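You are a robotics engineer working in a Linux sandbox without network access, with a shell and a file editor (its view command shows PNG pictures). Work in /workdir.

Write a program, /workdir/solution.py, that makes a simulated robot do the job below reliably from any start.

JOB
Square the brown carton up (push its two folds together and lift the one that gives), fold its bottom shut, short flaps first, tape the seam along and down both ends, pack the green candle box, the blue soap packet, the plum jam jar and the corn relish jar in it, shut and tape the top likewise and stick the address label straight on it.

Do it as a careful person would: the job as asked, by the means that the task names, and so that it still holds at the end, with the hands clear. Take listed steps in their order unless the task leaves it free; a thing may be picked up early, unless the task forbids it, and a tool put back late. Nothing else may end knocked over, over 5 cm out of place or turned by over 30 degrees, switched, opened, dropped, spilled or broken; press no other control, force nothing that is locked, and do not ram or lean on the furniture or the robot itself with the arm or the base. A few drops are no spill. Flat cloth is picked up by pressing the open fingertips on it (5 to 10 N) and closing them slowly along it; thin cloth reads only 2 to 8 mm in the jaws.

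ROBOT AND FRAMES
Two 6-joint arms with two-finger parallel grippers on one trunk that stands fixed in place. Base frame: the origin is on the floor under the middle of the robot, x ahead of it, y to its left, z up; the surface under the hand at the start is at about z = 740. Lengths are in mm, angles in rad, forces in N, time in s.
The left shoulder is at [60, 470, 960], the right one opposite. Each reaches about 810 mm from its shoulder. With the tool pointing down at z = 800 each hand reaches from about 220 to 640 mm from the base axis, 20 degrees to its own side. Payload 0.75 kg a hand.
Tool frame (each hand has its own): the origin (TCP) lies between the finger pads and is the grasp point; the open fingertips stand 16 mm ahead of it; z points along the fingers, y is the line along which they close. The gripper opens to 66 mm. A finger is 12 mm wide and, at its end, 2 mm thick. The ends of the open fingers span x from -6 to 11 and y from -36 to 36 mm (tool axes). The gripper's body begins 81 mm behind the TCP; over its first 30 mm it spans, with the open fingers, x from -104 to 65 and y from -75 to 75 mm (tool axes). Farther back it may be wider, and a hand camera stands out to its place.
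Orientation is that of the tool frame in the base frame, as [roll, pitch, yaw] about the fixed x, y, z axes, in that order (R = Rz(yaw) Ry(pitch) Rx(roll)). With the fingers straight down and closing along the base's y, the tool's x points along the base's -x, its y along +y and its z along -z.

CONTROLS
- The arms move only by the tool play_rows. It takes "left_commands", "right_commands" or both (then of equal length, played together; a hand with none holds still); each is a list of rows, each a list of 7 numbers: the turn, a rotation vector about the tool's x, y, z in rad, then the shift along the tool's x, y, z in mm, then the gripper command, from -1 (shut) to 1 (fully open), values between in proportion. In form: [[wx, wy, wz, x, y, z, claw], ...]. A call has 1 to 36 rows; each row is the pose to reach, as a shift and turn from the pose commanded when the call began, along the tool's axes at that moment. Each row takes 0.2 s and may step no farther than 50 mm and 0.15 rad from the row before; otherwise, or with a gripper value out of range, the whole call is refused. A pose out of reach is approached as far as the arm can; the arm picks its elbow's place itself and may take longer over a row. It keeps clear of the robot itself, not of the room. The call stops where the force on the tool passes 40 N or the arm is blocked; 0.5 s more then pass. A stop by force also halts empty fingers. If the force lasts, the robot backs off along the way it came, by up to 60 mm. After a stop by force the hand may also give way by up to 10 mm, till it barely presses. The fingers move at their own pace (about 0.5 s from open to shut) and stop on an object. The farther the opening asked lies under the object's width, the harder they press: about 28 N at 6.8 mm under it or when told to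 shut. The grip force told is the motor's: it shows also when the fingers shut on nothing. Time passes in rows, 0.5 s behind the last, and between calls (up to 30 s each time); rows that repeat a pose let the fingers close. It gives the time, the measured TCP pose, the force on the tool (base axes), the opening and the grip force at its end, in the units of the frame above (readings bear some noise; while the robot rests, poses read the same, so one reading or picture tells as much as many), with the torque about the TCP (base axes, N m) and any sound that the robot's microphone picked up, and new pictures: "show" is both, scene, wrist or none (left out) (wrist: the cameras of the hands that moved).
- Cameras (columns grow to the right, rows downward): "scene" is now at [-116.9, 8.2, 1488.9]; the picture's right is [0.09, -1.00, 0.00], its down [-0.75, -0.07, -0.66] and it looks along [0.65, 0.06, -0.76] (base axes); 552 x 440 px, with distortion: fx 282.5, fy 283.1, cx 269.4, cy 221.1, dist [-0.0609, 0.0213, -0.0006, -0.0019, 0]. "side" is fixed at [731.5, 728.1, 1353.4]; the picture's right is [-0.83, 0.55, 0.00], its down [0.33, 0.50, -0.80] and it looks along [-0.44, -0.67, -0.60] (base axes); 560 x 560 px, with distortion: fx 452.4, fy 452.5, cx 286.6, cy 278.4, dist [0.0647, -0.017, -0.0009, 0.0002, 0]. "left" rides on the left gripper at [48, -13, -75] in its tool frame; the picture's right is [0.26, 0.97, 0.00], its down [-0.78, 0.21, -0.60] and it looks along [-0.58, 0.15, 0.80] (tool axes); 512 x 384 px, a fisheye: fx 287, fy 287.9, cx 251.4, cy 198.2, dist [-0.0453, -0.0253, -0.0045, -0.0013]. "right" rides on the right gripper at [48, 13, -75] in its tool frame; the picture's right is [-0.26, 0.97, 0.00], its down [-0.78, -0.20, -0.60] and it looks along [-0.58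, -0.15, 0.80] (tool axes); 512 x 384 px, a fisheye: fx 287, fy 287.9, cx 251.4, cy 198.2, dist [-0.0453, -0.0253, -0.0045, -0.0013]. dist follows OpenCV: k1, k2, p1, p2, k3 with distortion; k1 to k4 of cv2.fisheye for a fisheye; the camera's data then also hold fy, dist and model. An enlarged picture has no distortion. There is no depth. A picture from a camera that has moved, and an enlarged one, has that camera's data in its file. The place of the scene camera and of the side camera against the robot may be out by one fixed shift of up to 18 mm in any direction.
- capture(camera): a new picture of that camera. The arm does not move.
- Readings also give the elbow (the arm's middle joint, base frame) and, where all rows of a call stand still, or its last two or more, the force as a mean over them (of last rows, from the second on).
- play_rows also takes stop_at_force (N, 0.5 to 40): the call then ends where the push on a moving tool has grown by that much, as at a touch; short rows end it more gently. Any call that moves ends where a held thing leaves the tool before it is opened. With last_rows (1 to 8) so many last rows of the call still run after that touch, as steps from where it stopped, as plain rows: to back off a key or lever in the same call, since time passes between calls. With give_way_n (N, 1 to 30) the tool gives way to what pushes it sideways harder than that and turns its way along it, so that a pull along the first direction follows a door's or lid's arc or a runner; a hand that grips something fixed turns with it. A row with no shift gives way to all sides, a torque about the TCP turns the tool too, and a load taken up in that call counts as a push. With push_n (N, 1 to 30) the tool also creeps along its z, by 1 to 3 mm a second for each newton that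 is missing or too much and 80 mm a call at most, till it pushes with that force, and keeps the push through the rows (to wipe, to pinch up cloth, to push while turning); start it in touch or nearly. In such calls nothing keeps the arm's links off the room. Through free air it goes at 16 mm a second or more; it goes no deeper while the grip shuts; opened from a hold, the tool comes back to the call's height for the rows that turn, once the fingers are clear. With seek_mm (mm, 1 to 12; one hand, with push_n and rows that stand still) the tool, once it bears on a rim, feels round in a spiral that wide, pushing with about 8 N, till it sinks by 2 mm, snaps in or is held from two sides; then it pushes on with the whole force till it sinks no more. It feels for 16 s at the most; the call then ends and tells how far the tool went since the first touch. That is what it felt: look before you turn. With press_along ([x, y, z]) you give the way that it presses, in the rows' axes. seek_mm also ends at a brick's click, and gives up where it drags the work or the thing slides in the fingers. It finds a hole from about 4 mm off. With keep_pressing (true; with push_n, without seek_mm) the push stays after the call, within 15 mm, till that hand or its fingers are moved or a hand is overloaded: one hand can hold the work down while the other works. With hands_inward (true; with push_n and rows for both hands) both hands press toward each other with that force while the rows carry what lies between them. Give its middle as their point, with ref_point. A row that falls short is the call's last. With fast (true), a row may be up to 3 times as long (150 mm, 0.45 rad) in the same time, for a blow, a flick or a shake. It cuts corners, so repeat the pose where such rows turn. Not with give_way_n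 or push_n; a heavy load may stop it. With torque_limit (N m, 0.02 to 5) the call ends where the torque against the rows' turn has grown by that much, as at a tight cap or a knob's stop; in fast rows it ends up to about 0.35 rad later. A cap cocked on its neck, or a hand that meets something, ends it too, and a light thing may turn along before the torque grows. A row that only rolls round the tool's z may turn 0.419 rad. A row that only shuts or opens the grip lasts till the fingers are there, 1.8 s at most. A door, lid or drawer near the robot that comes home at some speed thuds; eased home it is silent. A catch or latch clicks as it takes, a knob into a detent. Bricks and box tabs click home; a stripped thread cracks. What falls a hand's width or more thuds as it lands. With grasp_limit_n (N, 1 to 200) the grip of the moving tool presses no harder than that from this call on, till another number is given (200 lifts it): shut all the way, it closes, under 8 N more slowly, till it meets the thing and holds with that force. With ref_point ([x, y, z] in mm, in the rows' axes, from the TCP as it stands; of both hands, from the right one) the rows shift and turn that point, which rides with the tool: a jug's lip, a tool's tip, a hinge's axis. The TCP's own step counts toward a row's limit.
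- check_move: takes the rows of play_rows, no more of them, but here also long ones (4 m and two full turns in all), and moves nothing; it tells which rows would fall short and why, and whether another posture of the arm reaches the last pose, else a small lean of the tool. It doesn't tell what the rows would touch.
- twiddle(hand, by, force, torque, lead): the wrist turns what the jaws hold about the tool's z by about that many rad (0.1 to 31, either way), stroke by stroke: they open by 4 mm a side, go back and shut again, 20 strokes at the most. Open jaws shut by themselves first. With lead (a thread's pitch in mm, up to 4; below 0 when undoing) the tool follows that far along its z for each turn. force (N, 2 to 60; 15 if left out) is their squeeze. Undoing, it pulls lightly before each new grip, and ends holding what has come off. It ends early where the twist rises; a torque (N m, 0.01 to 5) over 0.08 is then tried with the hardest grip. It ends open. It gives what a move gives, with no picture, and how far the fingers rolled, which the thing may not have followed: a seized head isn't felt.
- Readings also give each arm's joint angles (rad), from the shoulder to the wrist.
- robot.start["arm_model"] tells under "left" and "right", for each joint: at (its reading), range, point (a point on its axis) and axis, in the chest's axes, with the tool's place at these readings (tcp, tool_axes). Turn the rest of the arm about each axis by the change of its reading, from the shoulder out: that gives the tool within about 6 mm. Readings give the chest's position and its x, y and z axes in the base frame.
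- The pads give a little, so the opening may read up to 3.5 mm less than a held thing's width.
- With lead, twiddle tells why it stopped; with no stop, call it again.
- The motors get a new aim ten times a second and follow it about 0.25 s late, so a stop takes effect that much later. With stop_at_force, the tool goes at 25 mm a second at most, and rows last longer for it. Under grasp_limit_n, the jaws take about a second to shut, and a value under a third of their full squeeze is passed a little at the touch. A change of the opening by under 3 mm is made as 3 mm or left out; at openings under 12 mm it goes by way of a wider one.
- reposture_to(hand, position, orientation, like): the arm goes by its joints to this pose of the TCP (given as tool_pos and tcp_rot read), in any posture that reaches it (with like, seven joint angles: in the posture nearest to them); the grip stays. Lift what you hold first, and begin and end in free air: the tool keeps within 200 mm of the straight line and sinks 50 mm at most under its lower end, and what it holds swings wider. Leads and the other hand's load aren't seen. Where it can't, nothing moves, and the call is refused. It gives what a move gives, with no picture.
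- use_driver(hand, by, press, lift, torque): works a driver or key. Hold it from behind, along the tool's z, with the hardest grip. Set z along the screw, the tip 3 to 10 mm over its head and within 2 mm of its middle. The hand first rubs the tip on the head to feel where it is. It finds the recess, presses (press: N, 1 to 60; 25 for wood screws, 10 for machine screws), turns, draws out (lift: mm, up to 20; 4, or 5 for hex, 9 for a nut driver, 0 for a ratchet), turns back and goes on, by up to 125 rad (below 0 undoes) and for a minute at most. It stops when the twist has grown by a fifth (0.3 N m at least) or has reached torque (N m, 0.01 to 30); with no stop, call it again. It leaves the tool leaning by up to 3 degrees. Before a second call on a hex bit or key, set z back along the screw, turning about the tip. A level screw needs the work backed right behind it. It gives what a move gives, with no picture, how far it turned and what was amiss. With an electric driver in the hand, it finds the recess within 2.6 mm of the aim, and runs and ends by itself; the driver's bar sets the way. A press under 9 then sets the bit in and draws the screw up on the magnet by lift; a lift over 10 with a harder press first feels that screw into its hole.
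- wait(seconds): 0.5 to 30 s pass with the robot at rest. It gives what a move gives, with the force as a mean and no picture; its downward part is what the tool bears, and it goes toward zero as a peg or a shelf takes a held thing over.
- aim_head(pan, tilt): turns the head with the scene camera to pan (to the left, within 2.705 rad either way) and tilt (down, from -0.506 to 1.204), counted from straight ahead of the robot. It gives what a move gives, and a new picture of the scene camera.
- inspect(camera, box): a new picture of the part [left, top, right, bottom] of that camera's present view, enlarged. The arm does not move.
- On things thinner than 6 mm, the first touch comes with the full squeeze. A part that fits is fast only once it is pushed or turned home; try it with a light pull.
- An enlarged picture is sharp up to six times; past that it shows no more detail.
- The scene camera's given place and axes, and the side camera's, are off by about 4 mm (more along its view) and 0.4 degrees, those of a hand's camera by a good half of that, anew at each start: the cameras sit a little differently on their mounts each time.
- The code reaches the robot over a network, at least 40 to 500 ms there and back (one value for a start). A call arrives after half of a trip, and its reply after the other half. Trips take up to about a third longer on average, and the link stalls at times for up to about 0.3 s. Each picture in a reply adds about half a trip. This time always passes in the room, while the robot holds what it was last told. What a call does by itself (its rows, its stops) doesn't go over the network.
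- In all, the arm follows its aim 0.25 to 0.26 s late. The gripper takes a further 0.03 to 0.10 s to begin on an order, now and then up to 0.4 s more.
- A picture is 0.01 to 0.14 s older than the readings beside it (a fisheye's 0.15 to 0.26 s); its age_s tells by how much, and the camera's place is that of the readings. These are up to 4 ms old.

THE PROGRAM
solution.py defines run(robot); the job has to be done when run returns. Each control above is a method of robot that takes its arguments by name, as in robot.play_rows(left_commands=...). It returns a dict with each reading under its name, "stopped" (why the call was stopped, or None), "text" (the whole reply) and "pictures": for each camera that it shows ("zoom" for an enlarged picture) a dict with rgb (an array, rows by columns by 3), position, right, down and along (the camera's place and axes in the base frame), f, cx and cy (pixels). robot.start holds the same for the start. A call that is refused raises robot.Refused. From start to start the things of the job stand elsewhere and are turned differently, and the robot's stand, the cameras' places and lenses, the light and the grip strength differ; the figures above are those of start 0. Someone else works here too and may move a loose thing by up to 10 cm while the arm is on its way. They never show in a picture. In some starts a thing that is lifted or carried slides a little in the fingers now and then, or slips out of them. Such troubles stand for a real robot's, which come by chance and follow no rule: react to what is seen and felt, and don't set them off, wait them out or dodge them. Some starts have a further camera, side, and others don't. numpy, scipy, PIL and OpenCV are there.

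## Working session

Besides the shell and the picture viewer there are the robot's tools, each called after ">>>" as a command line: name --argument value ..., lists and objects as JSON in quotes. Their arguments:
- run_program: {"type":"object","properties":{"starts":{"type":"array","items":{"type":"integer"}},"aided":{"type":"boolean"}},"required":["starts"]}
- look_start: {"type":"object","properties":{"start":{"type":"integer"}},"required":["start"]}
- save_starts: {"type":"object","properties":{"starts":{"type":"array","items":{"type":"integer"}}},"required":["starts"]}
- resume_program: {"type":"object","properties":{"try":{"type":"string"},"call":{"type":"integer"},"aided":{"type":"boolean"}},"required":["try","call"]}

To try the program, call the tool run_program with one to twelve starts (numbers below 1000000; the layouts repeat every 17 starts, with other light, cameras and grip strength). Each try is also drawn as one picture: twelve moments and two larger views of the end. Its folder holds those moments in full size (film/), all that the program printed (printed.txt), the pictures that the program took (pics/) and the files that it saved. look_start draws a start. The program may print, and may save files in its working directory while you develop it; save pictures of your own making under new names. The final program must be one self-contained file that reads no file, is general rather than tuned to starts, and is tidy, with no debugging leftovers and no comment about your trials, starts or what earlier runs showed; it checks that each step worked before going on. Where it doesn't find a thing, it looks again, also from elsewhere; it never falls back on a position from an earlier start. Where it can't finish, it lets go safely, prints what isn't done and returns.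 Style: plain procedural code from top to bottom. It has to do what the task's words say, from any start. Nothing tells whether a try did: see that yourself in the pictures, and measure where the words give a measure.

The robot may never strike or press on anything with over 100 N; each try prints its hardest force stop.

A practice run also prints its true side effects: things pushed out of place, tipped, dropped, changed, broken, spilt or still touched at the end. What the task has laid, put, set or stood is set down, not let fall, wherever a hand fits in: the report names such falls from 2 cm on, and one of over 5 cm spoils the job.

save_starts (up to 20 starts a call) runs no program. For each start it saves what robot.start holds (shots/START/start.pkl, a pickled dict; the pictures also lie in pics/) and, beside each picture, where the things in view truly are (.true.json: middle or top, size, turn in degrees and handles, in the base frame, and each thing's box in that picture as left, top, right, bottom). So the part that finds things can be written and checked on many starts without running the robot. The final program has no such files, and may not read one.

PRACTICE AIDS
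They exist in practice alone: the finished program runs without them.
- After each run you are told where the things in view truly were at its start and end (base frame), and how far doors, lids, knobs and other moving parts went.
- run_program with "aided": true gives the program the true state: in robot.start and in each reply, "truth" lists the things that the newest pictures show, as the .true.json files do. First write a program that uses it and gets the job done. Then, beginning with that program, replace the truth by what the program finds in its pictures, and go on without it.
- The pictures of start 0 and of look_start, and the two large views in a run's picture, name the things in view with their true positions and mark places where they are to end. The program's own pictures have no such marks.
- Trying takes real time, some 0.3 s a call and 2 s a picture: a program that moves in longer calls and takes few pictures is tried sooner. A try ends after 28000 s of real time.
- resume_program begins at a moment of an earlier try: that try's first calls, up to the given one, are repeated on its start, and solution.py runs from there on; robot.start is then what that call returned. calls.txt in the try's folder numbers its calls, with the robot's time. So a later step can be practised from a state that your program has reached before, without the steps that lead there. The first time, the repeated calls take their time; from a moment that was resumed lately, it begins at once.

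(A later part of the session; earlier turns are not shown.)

>>> run_program --starts '[131,132,133,134,135,136,137,138,139,140,141,144]' --aided true

```text
start 131: the program ran to its end; ended at 1048 s after 581 calls; force stops 0; side effects: none; picture: runs/116_start131/film.png
truly, at the start (base frame, mm): brown carton middle [393.0, 115.0, 742.0], turned -89.0 degrees; green candle box middle [403.0, 466.0, 760.0], turned 85.0 degrees; brown carton inside top [349.0, 114.0, 828.0], turned -89.0 degrees; blue soap packet middle [370.0, 341.0, 755.0], turned 16.0 degrees; plum jam jar middle [307.0, 489.0, 773.0], turned -89.0 degrees; corn relish jar middle [279.0, 276.0, 773.0], turned -155.0 degrees; address label middle [428.0, -322.0, 815.0], turned -59.0 degrees; brown carton back bottom flap middle [303.0, -57.0, 752.0], turned to 0.0 degrees (shut 90.0, open 0.0); brown carton front bottom flap middle [299.0, 113.0, 742.0], turned to 0.0 degrees (shut 90.0, open 0.0); brown carton back wall middle [397.0, -55.0, 752.0], turned to 178.0 degrees (shut 90.0, open 0.0); brown carton left bottom flap middle [303.0, 148.0, 749.0], turned to 0.0 degrees (shut 90.0, open 0.0); brown carton left wall middle [393.0, 150.0, 749.0], turned to 2.0 degrees (shut 90.0, open 0.0); brown carton back top flap middle [490.0, -53.0, 752.0], turned to 0.0 degrees (shut 90.0, open 0.0); brown carton front top flap middle [487.0, 117.0, 742.0], turned to 0.0 degrees (shut 90.0, open 0.0); brown carton left top flap middle [483.0, 152.0, 749.0], turned to 0.0 degrees (shut 90.0, open 0.0); red tape gun middle [551.0, 402.0, 769.0], turned -88.0 degrees
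truly, at the end (base frame, mm): brown carton middle [321.0, 70.0, 792.0], turned 42.0 degrees; green candle box middle [445.0, -2.0, 767.0], turned -137.0 degrees; brown carton inside top [380.0, 6.0, 748.0], turned 42.0 degrees; blue soap packet middle [449.0, -11.0, 802.0], turned 43.0 degrees; plum jam jar middle [416.0, 68.0, 781.0], turned -136.0 degrees; corn relish jar middle [369.0, 24.0, 777.0], turned -112.0 degrees; address label middle [408.0, -24.0, 845.0], turned -49.0 degrees; label feeder middle [450.0, -308.0, 777.0], turned -59.0 degrees; red tape gun middle [547.0, 406.0, 769.0], turned -87.0 degrees
truly, parts that move: brown carton back bottom flap turns from 90 (shut) to 0 (open) degrees: 0 at the start, -12 to 90.4 on the way, 90 at the end; brown carton front bottom flap turns from 90 (shut) to 0 (open) degrees: 0 at the start, -0.7 to 90.5 on the way, 90 at the end; brown carton back wall turns from 90 (shut) to 0 (open) degrees: 178 at the start, 45 to 178 on the way, 91.2 at the end; brown carton left bottom flap turns from 90 (shut) to 0 (open) degrees: 0 at the start, 0 to 172 on the way, 89.7 at the end; brown carton left wall turns from 90 (shut) to 0 (open) degrees: 2 at the start, 2 to 135 on the way, 88.8 at the end; brown carton back top flap turns from 90 (shut) to 0 (open) degrees: 0 at the start, -79.4 to 90.3 on the way, 90.2 at the end; brown carton front top flap turns from 90 (shut) to 0 (open) degrees: 0 at the start, -85.9 to 90.3 on the way, 90.1 at the end; brown carton left top flap turns from 90 (shut) to 0 (open) degrees: 0 at the start, 0 to 162 on the way, 90 at the end
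done 1047.0

start 132: the program ran to its end; ended at 1209 s after 641 calls; force stops 0; side effects: none; picture: runs/116_start132/film.png
truly, at the start (base frame, mm): green candle box middle [461.0, 463.0, 760.0], turned -77.0 degrees; brown carton inside top [425.0, 98.0, 828.0], turned -109.0 degrees; blue soap packet middle [373.0, 302.0, 755.0], turned 78.0 degrees; plum jam jar middle [478.0, 327.0, 773.0], turned 92.0 degrees; corn relish jar middle [337.0, 486.0, 773.0], turned 129.0 degrees; address label middle [430.0, -314.0, 815.0], turned -68.0 degrees; brown carton back bottom flap middle [324.0, -47.0, 752.0], turned to 0.0 degrees (shut 90.0, open 0.0); brown carton back wall middle [413.0, -77.0, 752.0], turned to 178.0 degrees (shut 90.0, open 0.0); brown carton right bottom flap middle [316.0, -82.0, 745.0], turned to -0.0 degrees (shut 90.0, open 0.0); brown carton right wall middle [401.0, -111.0, 745.0], turned to 2.0 degrees (shut 90.0, open 0.0); brown carton front bottom flap middle [379.0, 114.0, 742.0], turned to 0.0 degrees (shut 90.0, open 0.0); brown carton left bottom flap middle [394.0, 146.0, 749.0], turned to 0.0 degrees (shut 90.0, open 0.0); brown carton back top flap middle [502.0, -108.0, 752.0], turned to 0.0 degrees (shut 90.0, open 0.0); brown carton left wall middle [479.0, 117.0, 749.0], turned to 2.0 degrees (shut 90.0, open 0.0); brown carton front top flap middle [556.0, 53.0, 742.0], turned to 0.0 degrees (shut 90.0, open 0.0); brown carton left top flap middle [564.0, 87.0, 749.0], turned to 0.0 degrees (shut 90.0, open 0.0)
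truly, at the end (base frame, mm): brown carton middle [343.0, 74.0, 792.0], turned 46.0 degrees; green candle box middle [470.0, 1.0, 767.0], turned 46.0 degrees; brown carton inside top [406.0, 14.0, 748.0], turned 46.0 degrees; blue soap packet middle [469.0, -6.0, 802.0], turned -136.0 degrees; plum jam jar middle [436.0, 80.0, 781.0], turned -2.0 degrees; address label middle [441.0, -13.0, 845.0], turned -42.0 degrees; label feeder middle [454.0, -304.0, 777.0], turned -68.0 degrees
truly, parts that move: brown carton back bottom flap turns from 90 (shut) to 0 (open) degrees: 0 at the start, -14 to 90.4 on the way, 90 at the end; brown carton back wall turns from 90 (shut) to 0 (open) degrees: 178 at the start, 45 to 178 on the way, 89.9 at the end; brown carton right bottom flap turns from 90 (shut) to 0 (open) degrees: -0 at the start, -0 to 172 on the way, 89.7 at the end; brown carton right wall turns from 90 (shut) to 0 (open) degrees: 2 at the start, 2 to 135 on the way, 90.1 at the end; brown carton front bottom flap turns from 90 (shut) to 0 (open) degrees: 0 at the start, -0.6 to 90.5 on the way, 90 at the end; brown carton left bottom flap turns from 90 (shut) to 0 (open) degrees: 0 at the start, 0 to 171.9 on the way, 89.7 at the end; brown carton back top flap turns from 90 (shut) to 0 (open) degrees: 0 at the start, -77.3 to 90.3 on the way, 90.2 at the end; brown carton left wall turns from 90 (shut) to 0 (open) degrees: 2 at the start, 2 to 135 on the way, 90.1 at the end
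done 1207.6

start 133: the program ran to its end; ended at 1108 s after 606 calls; force stops 0; side effects: none; picture: runs/116_start133/film.png
truly, at the start (base frame, mm): brown carton middle [348.0, -29.0, 742.0], turned -78.0 degrees; green candle box middle [390.0, 375.0, 760.0], turned 84.0 degrees; brown carton inside top [305.0, -39.0, 828.0], turned -78.0 degrees; blue soap packet middle [288.0, 239.0, 755.0], turned 179.0 degrees; plum jam jar middle [315.0, 392.0, 773.0], turned -75.0 degrees; corn relish jar middle [335.0, 171.0, 773.0], turned -80.0 degrees; address label middle [536.0, -420.0, 815.0], turned -112.0 degrees; brown carton left bottom flap middle [253.0, -15.0, 749.0], turned to 0.0 degrees (shut 90.0, open 0.0); brown carton front bottom flap middle [257.0, -50.0, 742.0], turned to 0.0 degrees (shut 90.0, open 0.0); brown carton left wall middle [341.0, 5.0, 749.0], turned to 2.0 degrees (shut 90.0, open 0.0); brown carton back bottom flap middle [293.0, -216.0, 752.0], turned to 0.0 degrees (shut 90.0, open 0.0); brown carton back wall middle [385.0, -195.0, 752.0], turned to 178.0 degrees (shut 90.0, open 0.0); red tape gun middle [574.0, 343.0, 769.0], turned -61.0 degrees; brown carton left top flap middle [428.0, 24.0, 749.0], turned to 0.0 degrees (shut 90.0, open 0.0); brown carton front top flap middle [440.0, -9.0, 742.0], turned to 0.0 degrees (shut 90.0, open 0.0); brown carton right bottom flap middle [305.0, -249.0, 745.0], turned to -0.0 degrees (shut 90.0, open 0.0)
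truly, at the end (base frame, mm): brown carton middle [317.0, 78.0, 792.0], turned 41.0 degrees; green candle box middle [438.0, -1.0, 767.0], turned 41.0 degrees; brown carton inside top [374.0, 12.0, 748.0], turned 41.0 degrees; blue soap packet middle [446.0, -8.0, 802.0], turned 41.0 degrees; plum jam jar middle [413.0, 72.0, 781.0], turned -94.0 degrees; corn relish jar middle [364.0, 28.0, 777.0], turned -37.0 degrees; address label middle [403.0, -20.0, 845.0], turned -49.0 degrees; label feeder middle [561.0, -430.0, 777.0], turned -112.0 degrees
truly, parts that move: brown carton left bottom flap turns from 90 (shut) to 0 (open) degrees: 0 at the start, 0 to 172 on the way, 89.7 at the end; brown carton front bottom flap turns from 90 (shut) to 0 (open) degrees: 0 at the start, -0.6 to 90.5 on the way, 90 at the end; brown carton left wall turns from 90 (shut) to 0 (open) degrees: 2 at the start, 2 to 135 on the way, 89.6 at the end; brown carton back bottom flap turns from 90 (shut) to 0 (open) degrees: 0 at the start, -12.2 to 90.5 on the way, 90 at the end; brown carton back wall turns from 90 (shut) to 0 (open) degrees: 178 at the start, 45 to 178 on the way, 90.4 at the end; brown carton left top flap turns from 90 (shut) to 0 (open) degrees: 0 at the start, 0 to 161.5 on the way, 89.9 at the end; brown carton front top flap turns from 90 (shut) to 0 (open) degrees: 0 at the start, -85.9 to 90.3 on the way, 90.1 at the end; brown carton right bottom flap turns from 90 (shut) to 0 (open) degrees: -0 at the start, -0 to 172 on the way, 89.7 at the end
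done 1107.2

start 134: the program ran to its end; ended at 693 s after 375 calls; force stops 3, the hardest at 46 N; side effects: none; picture: runs/116_start134/film.png
truly, at the start (base frame, mm): brown carton middle [345.0, 48.0, 742.0], turned -75.0 degrees; green candle box middle [300.0, 455.0, 760.0], turned -8.0 degrees; brown carton inside top [302.0, 36.0, 828.0], turned -75.0 degrees; blue soap packet middle [450.0, 298.0, 755.0], turned -113.0 degrees; plum jam jar middle [313.0, 335.0, 773.0], turned -75.0 degrees; corn relish jar middle [274.0, 252.0, 773.0], turned -113.0 degrees; address label middle [401.0, -343.0, 815.0], turned -126.0 degrees; red tape gun middle [586.0, 379.0, 769.0], turned -81.0 degrees; brown carton left bottom flap middle [249.0, 58.0, 749.0], turned to 0.0 degrees (shut 90.0, open 0.0); brown carton front bottom flap middle [254.0, 23.0, 742.0], turned to 0.0 degrees (shut 90.0, open 0.0); brown carton left wall middle [336.0, 81.0, 749.0], turned to 2.0 degrees (shut 90.0, open 0.0); brown carton back bottom flap middle [299.0, -141.0, 752.0], turned to 0.0 degrees (shut 90.0, open 0.0); brown carton back wall middle [389.0, -116.0, 752.0], turned to 178.0 degrees (shut 90.0, open 0.0); brown carton left top flap middle [422.0, 105.0, 749.0], turned to 0.0 degrees (shut 90.0, open 0.0); brown carton front top flap middle [435.0, 72.0, 742.0], turned to 0.0 degrees (shut 90.0, open 0.0); brown carton back top flap middle [480.0, -92.0, 752.0], turned to 0.0 degrees (shut 90.0, open 0.0)
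truly, at the end (base frame, mm): brown carton middle [697.0, 334.0, 876.0], turned 56.0 degrees; green candle box middle [300.0, 455.0, 760.0], turned -8.0 degrees; brown carton inside top [625.0, 382.0, 921.0], turned 56.0 degrees; blue soap packet middle [424.0, 247.0, 755.0], turned -137.0 degrees; plum jam jar middle [405.0, 412.0, 773.0], turned -76.0 degrees; corn relish jar middle [274.0, 252.0, 773.0], turned -113.0 degrees; address label middle [401.0, -343.0, 815.0], turned -126.0 degrees; brown carton back bottom flap middle [553.0, 439.0, 970.0], turned to -5.5 degrees (shut 90.0, open 0.0); brown carton back wall middle [557.0, 436.0, 876.0], turned to 92.3 degrees (shut 90.0, open 0.0); label feeder middle [421.0, -358.0, 777.0], turned -126.0 degrees; brown carton left bottom flap middle [584.0, 318.0, 915.0], turned to 101.5 degrees (shut 90.0, open 0.0); brown carton back top flap middle [559.0, 435.0, 783.0], turned to 3.7 degrees (shut 90.0, open 0.0); brown carton left wall middle [559.0, 284.0, 876.0], turned to 87.7 degrees (shut 90.0, open 0.0); brown carton right bottom flap middle [672.0, 455.0, 903.0], turned to 117.1 degrees (shut 90.0, open 0.0); brown carton front bottom flap middle [683.0, 343.0, 967.0], turned to 23.4 degrees (shut 90.0, open 0.0)
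truly, parts that move: brown carton left bottom flap turns from 90 (shut) to 0 (open) degrees: 0 at the start, 0 to 168.3 on the way, 101.5 at the end; brown carton front bottom flap turns from 90 (shut) to 0 (open) degrees: 0 at the start, -13.2 to 90.3 on the way, 23.4 at the end; brown carton left wall turns from 90 (shut) to 0 (open) degrees: 2 at the start, 2 to 135 on the way, 87.7 at the end; brown carton back bottom flap turns from 90 (shut) to 0 (open) degrees: 0 at the start, -30.2 to 90.3 on the way, -5.5 at the end; brown carton back wall turns from 90 (shut) to 0 (open) degrees: 178 at the start, 45 to 178 on the way, 92.3 at the end; brown carton left top flap turns from 90 (shut) to 0 (open) degrees: 0 at the start, -5.4 to 0.3 on the way, -5.4 at the end; brown carton front top flap turns from 90 (shut) to 0 (open) degrees: 0 at the start, -18.7 to 1.3 on the way, -5.8 at the end; brown carton back top flap turns from 90 (shut) to 0 (open) degrees: 0 at the start, -1.2 to 9.2 on the way, 3.7 at the end
seal: stopped in row 3 (left hand): the arm was blocked; the commanded pose is now the measured one
stopped in row 20 (left hand): the force on the tool passed its limit at 40 N (the readings are from after the stop); the commanded pose is now the measured one
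stopped in row 10 (left hand): the force on the tool passed its limit at 44 N (the readings are from after the stop); the commanded pose is now the measured one
stopped in row 16 (left hand): the force on the tool passed its limit at 46 N (the readings are from after the stop); the commanded pose is now the measured one
seal: the red tape gun is not to be seen
seal: the red tape gun is not to be seen
seal: the red tape gun is not to be seen
seal: the red tape gun is not to be seen
seal: the red tape gun is not to be seen
TROUBLE in seal given up []

start 135: the program ran to its end; ended at 1207 s after 579 calls; force stops 0; side effects: none; picture: runs/116_start135/film.png
truly, at the start (base frame, mm): brown carton middle [359.0, 124.0, 742.0], turned -88.0 degrees; green candle box middle [450.0, 439.0, 760.0], turned -88.0 degrees; brown carton inside top [315.0, 122.0, 828.0], turned -88.0 degrees; blue soap packet middle [396.0, 326.0, 755.0], turned 16.0 degrees; plum jam jar middle [299.0, 486.0, 773.0], turned -104.0 degrees; corn relish jar middle [288.0, 373.0, 773.0], turned 111.0 degrees; address label middle [448.0, -246.0, 815.0], turned -77.0 degrees; brown carton back wall middle [365.0, -46.0, 752.0], turned to 178.0 degrees (shut 90.0, open 0.0); brown carton back bottom flap middle [272.0, -49.0, 752.0], turned to 0.0 degrees (shut 90.0, open 0.0); brown carton back top flap middle [459.0, -42.0, 752.0], turned to 0.0 degrees (shut 90.0, open 0.0); brown carton left wall middle [358.0, 159.0, 749.0], turned to 2.0 degrees (shut 90.0, open 0.0); brown carton front bottom flap middle [266.0, 121.0, 742.0], turned to 0.0 degrees (shut 90.0, open 0.0); brown carton front top flap middle [453.0, 127.0, 742.0], turned to 0.0 degrees (shut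 90.0, open 0.0); brown carton left bottom flap middle [268.0, 156.0, 749.0], turned to 0.0 degrees (shut 90.0, open 0.0); brown carton left top flap middle [448.0, 162.0, 749.0], turned to 0.0 degrees (shut 90.0, open 0.0); label feeder middle [474.0, -240.0, 777.0], turned -77.0 degrees
truly, at the end (base frame, mm): brown carton middle [300.0, 90.0, 792.0], turned 41.0 degrees; green candle box middle [419.0, 7.0, 767.0], turned 41.0 degrees; brown carton inside top [356.0, 25.0, 748.0], turned 41.0 degrees; blue soap packet middle [426.0, 6.0, 802.0], turned 46.0 degrees; plum jam jar middle [390.0, 85.0, 781.0], turned -125.0 degrees; corn relish jar middle [341.0, 43.0, 777.0], turned 120.0 degrees; address label middle [387.0, -6.0, 845.0], turned -48.0 degrees; red tape gun middle [588.0, 496.0, 769.0], turned -93.0 degrees; label feeder middle [471.0, -261.0, 777.0], turned -68.0 degrees
truly, parts that move: brown carton back wall turns from 90 (shut) to 0 (open) degrees: 178 at the start, 45 to 178 on the way, 89.8 at the end; brown carton back bottom flap turns from 90 (shut) to 0 (open) degrees: 0 at the start, -13 to 90.4 on the way, 90 at the end; brown carton back top flap turns from 90 (shut) to 0 (open) degrees: 0 at the start, -80.7 to 90.3 on the way, 90.2 at the end; brown carton left wall turns from 90 (shut) to 0 (open) degrees: 2 at the start, 2 to 135 on the way, 90.2 at the end; brown carton front bottom flap turns from 90 (shut) to 0 (open) degrees: 0 at the start, -0.8 to 90.5 on the way, 90 at the end; brown carton front top flap turns from 90 (shut) to 0 (open) degrees: 0 at the start, -87.6 to 90.3 on the way, 90.1 at the end; brown carton left bottom flap turns from 90 (shut) to 0 (open) degrees: 0 at the start, 0 to 172 on the way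, 89.7 at the end; brown carton left top flap turns from 90 (shut) to 0 (open) degrees: 0 at the start, 0 to 162.3 on the way, 89.9 at the end
done 1203.8

start 136: the program ran to its end; ended at 1329 s after 648 calls; force stops 0; side effects: none; picture: runs/116_start136/film.png
truly, at the start (base frame, mm): brown carton middle [330.0, 102.0, 742.0], turned -85.0 degrees; green candle box middle [404.0, 404.0, 760.0], turned -83.0 degrees; brown carton inside top [286.0, 98.0, 828.0], turned -85.0 degrees; blue soap packet middle [418.0, 279.0, 755.0], turned 7.0 degrees; plum jam jar middle [293.0, 464.0, 773.0], turned -162.0 degrees; corn relish jar middle [319.0, 370.0, 773.0], turned -106.0 degrees; address label middle [419.0, -360.0, 815.0], turned -74.0 degrees; brown carton front bottom flap middle [237.0, 94.0, 742.0], turned to 0.0 degrees (shut 90.0, open 0.0); brown carton left bottom flap middle [237.0, 129.0, 749.0], turned to 0.0 degrees (shut 90.0, open 0.0); brown carton left wall middle [327.0, 137.0, 749.0], turned to 2.0 degrees (shut 90.0, open 0.0); brown carton back bottom flap middle [252.0, -75.0, 752.0], turned to 0.0 degrees (shut 90.0, open 0.0); brown carton back wall middle [345.0, -67.0, 752.0], turned to 178.0 degrees (shut 90.0, open 0.0); brown carton front top flap middle [423.0, 111.0, 742.0], turned to 0.0 degrees (shut 90.0, open 0.0); brown carton left top flap middle [416.0, 146.0, 749.0], turned to 0.0 degrees (shut 90.0, open 0.0); brown carton back top flap middle [439.0, -58.0, 752.0], turned to 0.0 degrees (shut 90.0, open 0.0); red tape gun middle [596.0, 426.0, 769.0], turned -77.0 degrees
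truly, at the end (base frame, mm): brown carton middle [306.0, 85.0, 792.0], turned 42.0 degrees; green candle box middle [424.0, 6.0, 767.0], turned -135.0 degrees; brown carton inside top [364.0, 21.0, 748.0], turned 42.0 degrees; blue soap packet middle [426.0, 3.0, 802.0], turned 42.0 degrees; plum jam jar middle [397.0, 85.0, 781.0], turned 150.0 degrees; corn relish jar middle [347.0, 40.0, 777.0], turned -93.0 degrees; address label middle [393.0, -7.0, 845.0], turned -48.0 degrees; label feeder middle [444.0, -353.0, 777.0], turned -74.0 degrees
truly, parts that move: brown carton front bottom flap turns from 90 (shut) to 0 (open) degrees: 0 at the start, -1.6 to 90.4 on the way, 90 at the end; brown carton left bottom flap turns from 90 (shut) to 0 (open) degrees: 0 at the start, 0 to 172 on the way, 91 at the end; brown carton left wall turns from 90 (shut) to 0 (open) degrees: 2 at the start, 2 to 135 on the way, 87.7 at the end; brown carton back bottom flap turns from 90 (shut) to 0 (open) degrees: 0 at the start, -14.4 to 90.3 on the way, 90 at the end; brown carton back wall turns from 90 (shut) to 0 (open) degrees: 178 at the start, 45 to 178 on the way, 92.3 at the end; brown carton front top flap turns from 90 (shut) to 0 (open) degrees: 0 at the start, -83.6 to 90.3 on the way, 90.1 at the end; brown carton left top flap turns from 90 (shut) to 0 (open) degrees: 0 at the start, 0 to 159.2 on the way, 90 at the end; brown carton back top flap turns from 90 (shut) to 0 (open) degrees: 0 at the start, -79.4 to 90.3 on the way, 90.2 at the end
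done 1325.4

start 137: the program ran to its end; ended at 1172 s after 614 calls; force stops 0; side effects: none; picture: runs/116_start137/film.png
truly, at the start (base frame, mm): brown carton middle [415.0, 105.0, 742.0], turned -90.0 degrees; green candle box middle [333.0, 484.0, 760.0], turned -99.0 degrees; brown carton inside top [370.0, 105.0, 828.0], turned -90.0 degrees; blue soap packet middle [410.0, 298.0, 755.0], turned -4.0 degrees; plum jam jar middle [335.0, 375.0, 773.0], turned 77.0 degrees; corn relish jar middle [324.0, 295.0, 773.0], turned -175.0 degrees; address label middle [495.0, -300.0, 815.0], turned -90.0 degrees; brown carton back bottom flap middle [321.0, -65.0, 752.0], turned to 0.0 degrees (shut 90.0, open 0.0); brown carton front bottom flap middle [321.0, 105.0, 742.0], turned to 0.0 degrees (shut 90.0, open 0.0); brown carton left bottom flap middle [325.0, 140.0, 749.0], turned to 0.0 degrees (shut 90.0, open 0.0); brown carton right bottom flap middle [325.0, -100.0, 745.0], turned to -0.0 degrees (shut 90.0, open 0.0); brown carton back wall middle [415.0, -65.0, 752.0], turned to 178.0 degrees (shut 90.0, open 0.0); brown carton left wall middle [415.0, 140.0, 749.0], turned to 2.0 degrees (shut 90.0, open 0.0); brown carton right wall middle [415.0, -100.0, 745.0], turned to 2.0 degrees (shut 90.0, open 0.0); brown carton back top flap middle [509.0, -65.0, 752.0], turned to 0.0 degrees (shut 90.0, open 0.0); brown carton front top flap middle [509.0, 105.0, 742.0], turned to 0.0 degrees (shut 90.0, open 0.0)
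truly, at the end (base frame, mm): brown carton middle [319.0, 66.0, 792.0], turned 45.0 degrees; brown carton inside top [381.0, 5.0, 748.0], turned 45.0 degrees; blue soap packet middle [454.0, -9.0, 802.0], turned -133.0 degrees; plum jam jar middle [417.0, 68.0, 781.0], turned 32.0 degrees; corn relish jar middle [364.0, 17.0, 777.0], turned -128.0 degrees; address label middle [416.0, -23.0, 845.0], turned -44.0 degrees; red tape gun middle [549.0, 404.0, 769.0], turned -81.0 degrees
truly, parts that move: brown carton back bottom flap turns from 90 (shut) to 0 (open) degrees: 0 at the start, -12.9 to 90.5 on the way, 90 at the end; brown carton front bottom flap turns from 90 (shut) to 0 (open) degrees: 0 at the start, -1.9 to 90.5 on the way, 90 at the end; brown carton left bottom flap turns from 90 (shut) to 0 (open) degrees: 0 at the start, 0 to 171.9 on the way, 89.7 at the end; brown carton right bottom flap turns from 90 (shut) to 0 (open) degrees: -0 at the start, -0 to 172 on the way, 89.7 at the end; brown carton back wall turns from 90 (shut) to 0 (open) degrees: 178 at the start, 45 to 178 on the way, 90 at the end; brown carton left wall turns from 90 (shut) to 0 (open) degrees: 2 at the start, 2 to 135 on the way, 90 at the end; brown carton right wall turns from 90 (shut) to 0 (open) degrees: 2 at the start, 2 to 135 on the way, 90 at the end; brown carton back top flap turns from 90 (shut) to 0 (open) degrees: 0 at the start, -79.7 to 90.3 on the way, 90.2 at the end
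done 1170.4

start 138: the program ran to its end; ended at 1304 s after 648 calls; force stops 0; side effects: none; picture: runs/116_start138/film.png
truly, at the start (base frame, mm): brown carton middle [426.0, 11.0, 742.0], turned -86.0 degrees; green candle box middle [463.0, 357.0, 760.0], turned -48.0 degrees; brown carton inside top [382.0, 7.0, 828.0], turned -86.0 degrees; blue soap packet middle [468.0, 209.0, 755.0], turned 14.0 degrees; plum jam jar middle [332.0, 316.0, 773.0], turned -75.0 degrees; corn relish jar middle [377.0, 233.0, 773.0], turned -95.0 degrees; address label middle [472.0, -403.0, 815.0], turned -129.0 degrees; brown carton left bottom flap middle [334.0, 39.0, 749.0], turned to 0.0 degrees (shut 90.0, open 0.0); brown carton front bottom flap middle [332.0, 4.0, 742.0], turned to 0.0 degrees (shut 90.0, open 0.0); brown carton back bottom flap middle [345.0, -166.0, 752.0], turned to 0.0 degrees (shut 90.0, open 0.0); brown carton left wall middle [423.0, 46.0, 749.0], turned to 2.0 degrees (shut 90.0, open 0.0); brown carton back wall middle [439.0, -159.0, 752.0], turned to 178.0 degrees (shut 90.0, open 0.0); brown carton left top flap middle [513.0, 52.0, 749.0], turned to 0.0 degrees (shut 90.0, open 0.0); brown carton front top flap middle [520.0, 17.0, 742.0], turned to 0.0 degrees (shut 90.0, open 0.0); brown carton back top flap middle [532.0, -152.0, 752.0], turned to 0.0 degrees (shut 90.0, open 0.0); red tape gun middle [609.0, 350.0, 769.0], turned -82.0 degrees
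truly, at the end (base frame, mm): brown carton middle [323.0, 75.0, 792.0], turned 44.0 degrees; green candle box middle [448.0, 1.0, 767.0], turned -135.0 degrees; brown carton inside top [384.0, 13.0, 748.0], turned 44.0 degrees; blue soap packet middle [458.0, -3.0, 802.0], turned -136.0 degrees; plum jam jar middle [416.0, 75.0, 781.0], turned -90.0 degrees; corn relish jar middle [363.0, 27.0, 777.0], turned -78.0 degrees; address label middle [414.0, -15.0, 845.0], turned -47.0 degrees; label feeder middle [493.0, -419.0, 777.0], turned -129.0 degrees
truly, parts that move: brown carton left bottom flap turns from 90 (shut) to 0 (open) degrees: 0 at the start, 0 to 169.3 on the way, 89.7 at the end; brown carton front bottom flap turns from 90 (shut) to 0 (open) degrees: 0 at the start, -1.1 to 90.5 on the way, 90 at the end; brown carton back bottom flap turns from 90 (shut) to 0 (open) degrees: 0 at the start, -11.7 to 90.4 on the way, 90 at the end; brown carton left wall turns from 90 (shut) to 0 (open) degrees: 2 at the start, 2 to 135 on the way, 89.7 at the end; brown carton back wall turns from 90 (shut) to 0 (open) degrees: 178 at the start, 45 to 178 on the way, 90.3 at the end; brown carton left top flap turns from 90 (shut) to 0 (open) degrees: 0 at the start, 0 to 163.5 on the way, 89.9 at the end; brown carton front top flap turns from 90 (shut) to 0 (open) degrees: 0 at the start, -86.1 to 90.3 on the way, 90.1 at the end; brown carton back top flap turns from 90 (shut) to 0 (open) degrees: 0 at the start, -78.3 to 90.3 on the way, 90.2 at the end
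done 1302.1

start 139: the program ran to its end; ended at 1263 s after 694 calls; force stops 0; side effects: none; picture: runs/116_start139/film.png
truly, at the start (base frame, mm): brown carton middle [415.0, 5.0, 742.0], turned -90.0 degrees; green candle box middle [415.0, 325.0, 760.0], turned 98.0 degrees; brown carton inside top [370.0, 5.0, 828.0], turned -90.0 degrees; blue soap packet middle [410.0, 198.0, 755.0], turned -4.0 degrees; plum jam jar middle [311.0, 368.0, 773.0], turned 159.0 degrees; corn relish jar middle [305.0, 205.0, 773.0], turned -90.0 degrees; address label middle [495.0, -400.0, 815.0], turned -90.0 degrees; brown carton front bottom flap middle [321.0, 5.0, 742.0], turned to 0.0 degrees (shut 90.0, open 0.0); brown carton left bottom flap middle [325.0, 40.0, 749.0], turned to 0.0 degrees (shut 90.0, open 0.0); brown carton left wall middle [415.0, 40.0, 749.0], turned to 2.0 degrees (shut 90.0, open 0.0); brown carton back bottom flap middle [321.0, -165.0, 752.0], turned to 0.0 degrees (shut 90.0, open 0.0); brown carton back wall middle [415.0, -165.0, 752.0], turned to 178.0 degrees (shut 90.0, open 0.0); brown carton front top flap middle [509.0, 5.0, 742.0], turned to 0.0 degrees (shut 90.0, open 0.0); brown carton left top flap middle [505.0, 40.0, 749.0], turned to 0.0 degrees (shut 90.0, open 0.0); brown carton back top flap middle [509.0, -165.0, 752.0], turned to 0.0 degrees (shut 90.0, open 0.0); red tape gun middle [550.0, 306.0, 769.0], turned -82.0 degrees
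truly, at the end (base frame, mm): brown carton middle [318.0, 86.0, 792.0], turned 44.0 degrees; green candle box middle [443.0, 12.0, 767.0], turned -136.0 degrees; brown carton inside top [377.0, 23.0, 748.0], turned 44.0 degrees; blue soap packet middle [446.0, 9.0, 802.0], turned -134.0 degrees; plum jam jar middle [413.0, 89.0, 781.0], turned 113.0 degrees; corn relish jar middle [361.0, 41.0, 777.0], turned -108.0 degrees; address label middle [413.0, -6.0, 845.0], turned -43.0 degrees; label feeder middle [521.0, -400.0, 777.0], turned -90.0 degrees
truly, parts that move: brown carton front bottom flap turns from 90 (shut) to 0 (open) degrees: 0 at the start, -1 to 90.6 on the way, 90 at the end; brown carton left bottom flap turns from 90 (shut) to 0 (open) degrees: 0 at the start, 0 to 172 on the way, 90.1 at the end; brown carton left wall turns from 90 (shut) to 0 (open) degrees: 2 at the start, 2 to 135 on the way, 89.1 at the end; brown carton back bottom flap turns from 90 (shut) to 0 (open) degrees: 0 at the start, -12.9 to 90.5 on the way, 90 at the end; brown carton back wall turns from 90 (shut) to 0 (open) degrees: 178 at the start, 45 to 178 on the way, 90.9 at the end; brown carton front top flap turns from 90 (shut) to 0 (open) degrees: 0 at the start, -85.6 to 90.3 on the way, 90.1 at the end; brown carton left top flap turns from 90 (shut) to 0 (open) degrees: 0 at the start, 0 to 163.4 on the way, 92.3 at the end; brown carton back top flap turns from 90 (shut) to 0 (open) degrees: 0 at the start, -80.4 to 90.3 on the way, 90.2 at the end
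open_carton: the fingertip is not behind the wall
open_carton: the fingertip is not behind the wall
done 1261.2

start 140: the program ran to its end; ended at 1157 s after 653 calls; force stops 0; side effects: none; picture: runs/116_start140/film.png
truly, at the start (base frame, mm): brown carton middle [339.0, 39.0, 742.0], turned -77.0 degrees; green candle box middle [309.0, 364.0, 760.0], turned -99.0 degrees; brown carton inside top [296.0, 29.0, 828.0], turned -77.0 degrees; blue soap packet middle [314.0, 245.0, 755.0], turned 4.0 degrees; plum jam jar middle [228.0, 348.0, 773.0], turned 45.0 degrees; corn relish jar middle [223.0, 235.0, 773.0], turned -61.0 degrees; address label middle [408.0, -361.0, 815.0], turned -88.0 degrees; brown carton back wall middle [378.0, -127.0, 752.0], turned to 178.0 degrees (shut 90.0, open 0.0); brown carton back bottom flap middle [286.0, -148.0, 752.0], turned to 0.0 degrees (shut 90.0, open 0.0); brown carton back top flap middle [469.0, -105.0, 752.0], turned to 0.0 degrees (shut 90.0, open 0.0); brown carton left wall middle [331.0, 73.0, 749.0], turned to 2.0 degrees (shut 90.0, open 0.0); brown carton front bottom flap middle [248.0, 17.0, 742.0], turned to 0.0 degrees (shut 90.0, open 0.0); brown carton front top flap middle [431.0, 60.0, 742.0], turned to 0.0 degrees (shut 90.0, open 0.0); brown carton left bottom flap middle [244.0, 53.0, 749.0], turned to 0.0 degrees (shut 90.0, open 0.0); brown carton left top flap middle [419.0, 93.0, 749.0], turned to 0.0 degrees (shut 90.0, open 0.0); red tape gun middle [451.0, 422.0, 769.0], turned -97.0 degrees
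truly, at the end (base frame, mm): brown carton middle [329.0, 80.0, 792.0], turned 46.0 degrees; green candle box middle [455.0, 13.0, 767.0], turned 45.0 degrees; brown carton inside top [392.0, 21.0, 748.0], turned 46.0 degrees; blue soap packet middle [461.0, 5.0, 802.0], turned 47.0 degrees; plum jam jar middle [421.0, 84.0, 781.0], turned -88.0 degrees; corn relish jar middle [373.0, 31.0, 777.0], turned -15.0 degrees; address label middle [425.0, -12.0, 845.0], turned -45.0 degrees; red tape gun middle [451.0, 405.0, 769.0], turned -98.0 degrees; label feeder middle [434.0, -360.0, 777.0], turned -88.0 degrees
truly, parts that move: brown carton back wall turns from 90 (shut) to 0 (open) degrees: 178 at the start, 45 to 178 on the way, 89.1 at the end; brown carton back bottom flap turns from 90 (shut) to 0 (open) degrees: 0 at the start, -12.5 to 90.3 on the way, 90 at the end; brown carton back top flap turns from 90 (shut) to 0 (open) degrees: 0 at the start, -80 to 90.3 on the way, 90.2 at the end; brown carton left wall turns from 90 (shut) to 0 (open) degrees: 2 at the start, 2 to 135 on the way, 90.9 at the end; brown carton front bottom flap turns from 90 (shut) to 0 (open) degrees: 0 at the start, -0.9 to 90.4 on the way, 90 at the end; brown carton front top flap turns from 90 (shut) to 0 (open) degrees: 0 at the start, -106.5 to 90.3 on the way, 90.1 at the end; brown carton left bottom flap turns from 90 (shut) to 0 (open) degrees: 0 at the start, 0 to 172 on the way, 89.7 at the end; brown carton left top flap turns from 90 (shut) to 0 (open) degrees: 0 at the start, 0 to 160.5 on the way, 90 at the end
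pack: the right hand fell short
the right hand fell short
done 1156.4

start 141: the program ran to its end; ended at 1131 s after 644 calls; force stops 0; side effects: none; picture: runs/116_start141/film.png
truly, at the start (base frame, mm): brown carton middle [315.0, 105.0, 742.0], turned -90.0 degrees; green candle box middle [301.0, 426.0, 760.0], turned 119.0 degrees; brown carton inside top [270.0, 105.0, 828.0], turned -90.0 degrees; blue soap packet middle [302.0, 311.0, 755.0], turned -111.0 degrees; plum jam jar middle [205.0, 405.0, 773.0], turned -90.0 degrees; corn relish jar middle [205.0, 305.0, 773.0], turned -90.0 degrees; address label middle [395.0, -300.0, 815.0], turned -90.0 degrees; label feeder middle [421.0, -300.0, 777.0], turned -90.0 degrees; red tape gun middle [450.0, 406.0, 769.0], turned -82.0 degrees; brown carton left wall middle [315.0, 140.0, 749.0], turned to 2.0 degrees (shut 90.0, open 0.0); brown carton left bottom flap middle [225.0, 140.0, 749.0], turned to 0.0 degrees (shut 90.0, open 0.0); brown carton left top flap middle [405.0, 140.0, 749.0], turned to 0.0 degrees (shut 90.0, open 0.0); brown carton front bottom flap middle [221.0, 105.0, 742.0], turned to 0.0 degrees (shut 90.0, open 0.0)
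truly, at the end (base frame, mm): brown carton middle [306.0, 84.0, 792.0], turned 43.0 degrees; green candle box middle [433.0, 14.0, 767.0], turned 45.0 degrees; brown carton inside top [365.0, 21.0, 748.0], turned 43.0 degrees; blue soap packet middle [434.0, 9.0, 802.0], turned 45.0 degrees; plum jam jar middle [404.0, 85.0, 781.0], turned 133.0 degrees; corn relish jar middle [348.0, 38.0, 777.0], turned -47.0 degrees; address label middle [398.0, -5.0, 845.0], turned -45.0 degrees; red tape gun middle [449.0, 430.0, 769.0], turned -90.0 degrees; label feeder middle [421.0, -300.0, 777.0], turned -90.0 degrees
truly, parts that move: brown carton left wall turns from 90 (shut) to 0 (open) degrees: 2 at the start, 2 to 135 on the way, 87.8 at the end; brown carton left bottom flap turns from 90 (shut) to 0 (open) degrees: 0 at the start, 0 to 172 on the way, 89.7 at the end; brown carton left top flap turns from 90 (shut) to 0 (open) degrees: 0 at the start, 0 to 161.4 on the way, 90 at the end; brown carton front bottom flap turns from 90 (shut) to 0 (open) degrees: 0 at the start, -1.2 to 90.3 on the way, 90 at the end; brown carton front top flap turns from 90 (shut) to 0 (open) degrees: 0 at the start, -85.7 to 90.3 on the way, 90.1 at the end; brown carton back wall turns from 90 (shut) to 0 (open) degrees: 178 at the start, 45 to 178 on the way, 92.2 at the end; brown carton back bottom flap turns from 90 (shut) to 0 (open) degrees: 0 at the start, -13.1 to 90.3 on the way, 90 at the end; brown carton right wall turns from 90 (shut) to 0 (open) degrees: 2 at the start, 2 to 135 on the way, 87.8 at the end
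done 1130.3

start 144: the program ran to its end; ended at 1482 s after 821 calls; force stops 0; side effects: none; picture: runs/116_start144/film.png
truly, at the start (base frame, mm): brown carton middle [447.0, -31.0, 742.0], turned -68.0 degrees; green candle box middle [499.0, 329.0, 760.0], turned -92.0 degrees; brown carton inside top [405.0, -47.0, 828.0], turned -68.0 degrees; blue soap packet middle [513.0, 203.0, 755.0], turned 61.0 degrees; plum jam jar middle [382.0, 314.0, 773.0], turned -113.0 degrees; corn relish jar middle [398.0, 206.0, 773.0], turned -77.0 degrees; address label middle [656.0, -368.0, 815.0], turned -80.0 degrees; brown carton left bottom flap middle [350.0, -31.0, 749.0], turned to 0.0 degrees (shut 90.0, open 0.0); brown carton front bottom flap middle [359.0, -65.0, 742.0], turned to 0.0 degrees (shut 90.0, open 0.0); brown carton left top flap middle [517.0, 35.0, 749.0], turned to 0.0 degrees (shut 90.0, open 0.0); brown carton left wall middle [434.0, 2.0, 749.0], turned to 2.0 degrees (shut 90.0, open 0.0); red tape gun middle [654.0, 310.0, 769.0], turned -82.0 degrees; brown carton front top flap middle [534.0, 4.0, 742.0], turned to 0.0 degrees (shut 90.0, open 0.0); brown carton back bottom flap middle [422.0, -223.0, 752.0], turned to 0.0 degrees (shut 90.0, open 0.0); brown carton back wall middle [509.0, -188.0, 752.0], turned to 178.0 degrees (shut 90.0, open 0.0); brown carton back top flap middle [596.0, -154.0, 752.0], turned to 0.0 degrees (shut 90.0, open 0.0)
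truly, at the end (base frame, mm): brown carton middle [343.0, 67.0, 792.0], turned 42.0 degrees; green candle box middle [464.0, -9.0, 767.0], turned -139.0 degrees; brown carton inside top [401.0, 3.0, 748.0], turned 42.0 degrees; blue soap packet middle [474.0, -13.0, 802.0], turned -135.0 degrees; plum jam jar middle [438.0, 58.0, 781.0], turned -131.0 degrees; corn relish jar middle [387.0, 15.0, 777.0], turned -64.0 degrees; address label middle [428.0, -28.0, 845.0], turned -44.0 degrees
truly, parts that move: brown carton left bottom flap turns from 90 (shut) to 0 (open) degrees: 0 at the start, 0 to 165 on the way, 89.7 at the end; brown carton front bottom flap turns from 90 (shut) to 0 (open) degrees: 0 at the start, -0.5 to 90.3 on the way, 90 at the end; brown carton left top flap turns from 90 (shut) to 0 (open) degrees: 0 at the start, 0 to 163.4 on the way, 89.9 at the end; brown carton left wall turns from 90 (shut) to 0 (open) degrees: 2 at the start, 2 to 135 on the way, 88.7 at the end; brown carton front top flap turns from 90 (shut) to 0 (open) degrees: 0 at the start, -85.4 to 90.3 on the way, 90.1 at the end; brown carton back bottom flap turns from 90 (shut) to 0 (open) degrees: 0 at the start, -12 to 90.3 on the way, 90 at the end; brown carton back wall turns from 90 (shut) to 0 (open) degrees: 178 at the start, 45 to 178 on the way, 91.3 at the end; brown carton back top flap turns from 90 (shut) to 0 (open) degrees: 0 at the start, -84.5 to 90.3 on the way, 90.2 at the end
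open_carton: the carton did not open
open_carton: the carton did not open
open_carton: the fingertip is not behind the wall
open_carton: the fingertip is not behind the wall
done 1480.5
```

```bash
cd /workdir && export OMP_NUM_THREADS=1 && python3 tmp/so2.py 116 2>&1 | tail -40; wc -l core.py model.py sight.py look1.py work*.py; cat tmp/so2.py
```

```text
116 131 wall  94 | lean  12 in  49,  9 out  -5, -3 F   3,  3 | lean   1 in  43,  2 out -12,  2 F  -6,  7 | lean  25 in  61,  0 out  -0,-28 F -13, 12
116 132 wall 106 | lean  13 in  24, 14 out -30,  1 F   5,  3 | lean   1 in  18,  5 out -37,  4 F  -7,  6 | lean  25 in  42, -1 out -20,-31 F  -3, 13
116 133 wall  94 | lean  12 in  47,  8 out  -7, -3 F  -0,  0 | lean   0 in  40,  0 out -16,  0 F  -3,  5 | lean  25 in  59,  0 out  -3,-28 F -10, 13
116 134 wall  96 | lean  12 in  42, 11 out -13, -0 F   2,  3 | lean   0 in  34,  5 out -22,  5 F  -4,  3 | lean  24 in  49,  3 out -13,-25 F -12, 14
116 135 wall  94 | lean  13 in  42,  8 out -13, -4 F   4,  3 | lean   1 in  35, -1 out -21, -2 F  -6,  7 | lean  25 in  54, -0 out  -7,-29 F -18, 15
116 136 wall  94 | lean  13 in  43,  9 out -12, -4 F  -5,  5 | lean   1 in  35,  1 out -21,  0 F  -6,  4 | lean  25 in  57, -1 out  -5,-30 F -11, 13
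116 137 wall  98 | lean  12 in  33, 10 out -21, -1 F   3,  0 | lean   0 in  29,  4 out -27,  4 F  -5,  4 | lean  25 in  49,  1 out -13,-27 F  -8, 13
116 138 wall  96 | lean  12 in  42, 10 out -13, -2 F   1,  2 | lean   1 in  35,  2 out -21,  2 F  -4,  7 | lean  25 in  55,  1 out  -7,-28 F  -9, 12
116 139 wall  36 | lean  12 in 195, 78 out 140, 66 F   1,  2 | lean   1 in 190, 71 out 134, 70 F  -3,  9 | lean  22 in 206, 35 out 143, 10 F   0,  1
116 139 wall  24 | lean  12 in 173, 65 out 118, 53 F  -2, -1 | lean   0 in 164, 57 out 108, 56 F  -3, -1 | lean  23 in 182, 28 out 119,  2 F  -1,  1
116 139 wall  95 | lean  12 in  40,  6 out -15, -5 F  -2,  0 | lean   0 in  34,  2 out -22,  2 F  -3,  5 | lean  25 in  51,  1 out -11,-27 F -10, 13
116 140 wall 113 | lean  12 in  30, 24 out -25, 12 F   1,  4 | lean   0 in  23, 17 out -33, 16 F  -5,  6 | lean  24 in  48,  3 out -14,-25 F  -0, 13
116 141 wall  95 | lean  13 in  43,  9 out -12, -3 F   3,  5 | lean   1 in  36,  1 out -20,  1 F  -6,  7 | lean  25 in  55, -0 out  -6,-29 F -13, 12
116 144 wall  41 | lean  12 in 180, 68 out 126, 56 F  -1, -2 | lean   0 in 171, 60 out 115, 60 F  -2,  4 | lean  23 in 194, 41 out 132, 14 F  -0,  1
116 144 wall  40 | lean  12 in 175, 70 out 120, 58 F  -1, -1 | lean  -0 in 164, 61 out 108, 62 F  -3, 10 | lean  23 in 189, 41 out 127, 14 F   1,  2
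116 144 wall  39 | lean  12 in 176, 73 out 122, 62 F  -1, -1 | lean  -0 in 165, 65 out 109, 65 F  -1,  2 | lean  23 in 190, 29 out 127,  2 F  -1, -1
116 144 wall  39 | lean  12 in 184, 73 out 129, 61 F  -1,  3 | lean   0 in 173, 64 out 117, 64 F  -1,  6 | lean  23 in 196, 38 out 134, 11 F   0, -0
116 144 wall  94 | lean  12 in  43, 10 out -12, -2 F  -0,  4 | lean   0 in  33,  2 out -23,  2 F  -1,  6 | lean  24 in  49,  1 out -13,-27 F  -6, 12
   563 core.py
    58 model.py
   253 sight.py
   265 look1.py
   467 work1.py
   339 work2.py
   264 work3.py
   148 work4.py
   142 work5.py
  2499 total
exec(open('/workdir/tmp/tp.py').read())
import glob,sys
for d in sorted(sum([glob.glob(f'runs/{r}_start*') for r in sys.argv[1:]],[])):
    run,start=int(d[5:8]),int(d.split('start')[1]); L=open(d+'/log.txt').read().split('\n')
    for i in [k for k,l in enumerate(L) if ' caged ' in l]:
      try:
        c1=int(L[i][1:].split()[0]); c0=int([l for l in L[:i] if '] arc ' in l][-1][1:].split()[0])
        cs=int([l for l in L if 'square_up()' in l][0][1:].split()[0]); state(run,start,cs)
        tr=[t for t in unpickle(d+'/truth.pkl') if t[0]==c1+1][0]; T={t['name']:t for t in tr[2]}
        u=-heading(T['brown carton']['yaw']); top=np.array(T['brown carton back wall']['centre']); edge=top-120*u+1.75*Z
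        s_=f"{run} {start:3d} wall {180-T['brown carton back wall']['now']:3.0f}"
        Fs=[(c,F) for c,F in unpickle(d+'/forces.pkl') if c0<=c<=c1]
        for c,F in (Fs[0],Fs[1],Fs[-1]):
            q=np.delete(np.array(F['right'][1]),2)+ARM['right']['offset']; p,R=forward('right',q); s=np.sign(R[:,1]@u); w=28 if np.degrees(np.arcsin(R[:,2]@u))<17 else 34
            tips=[p+R@[2,k*s*w,16]-edge for k in (1,-1)]
            s_+=f" | lean {np.degrees(np.arcsin(R[:,2]@u)):3.0f} in {tips[0]@u:3.0f},{tips[0][2]:3.0f} out {tips[1]@u:3.0f},{tips[1][2]:3.0f} F {np.array(F['right'][4])@u:3.0f},{F['right'][4][2]:3.0f}"
        print(s_)
      except Exception as e: print(d,repr(e))
```

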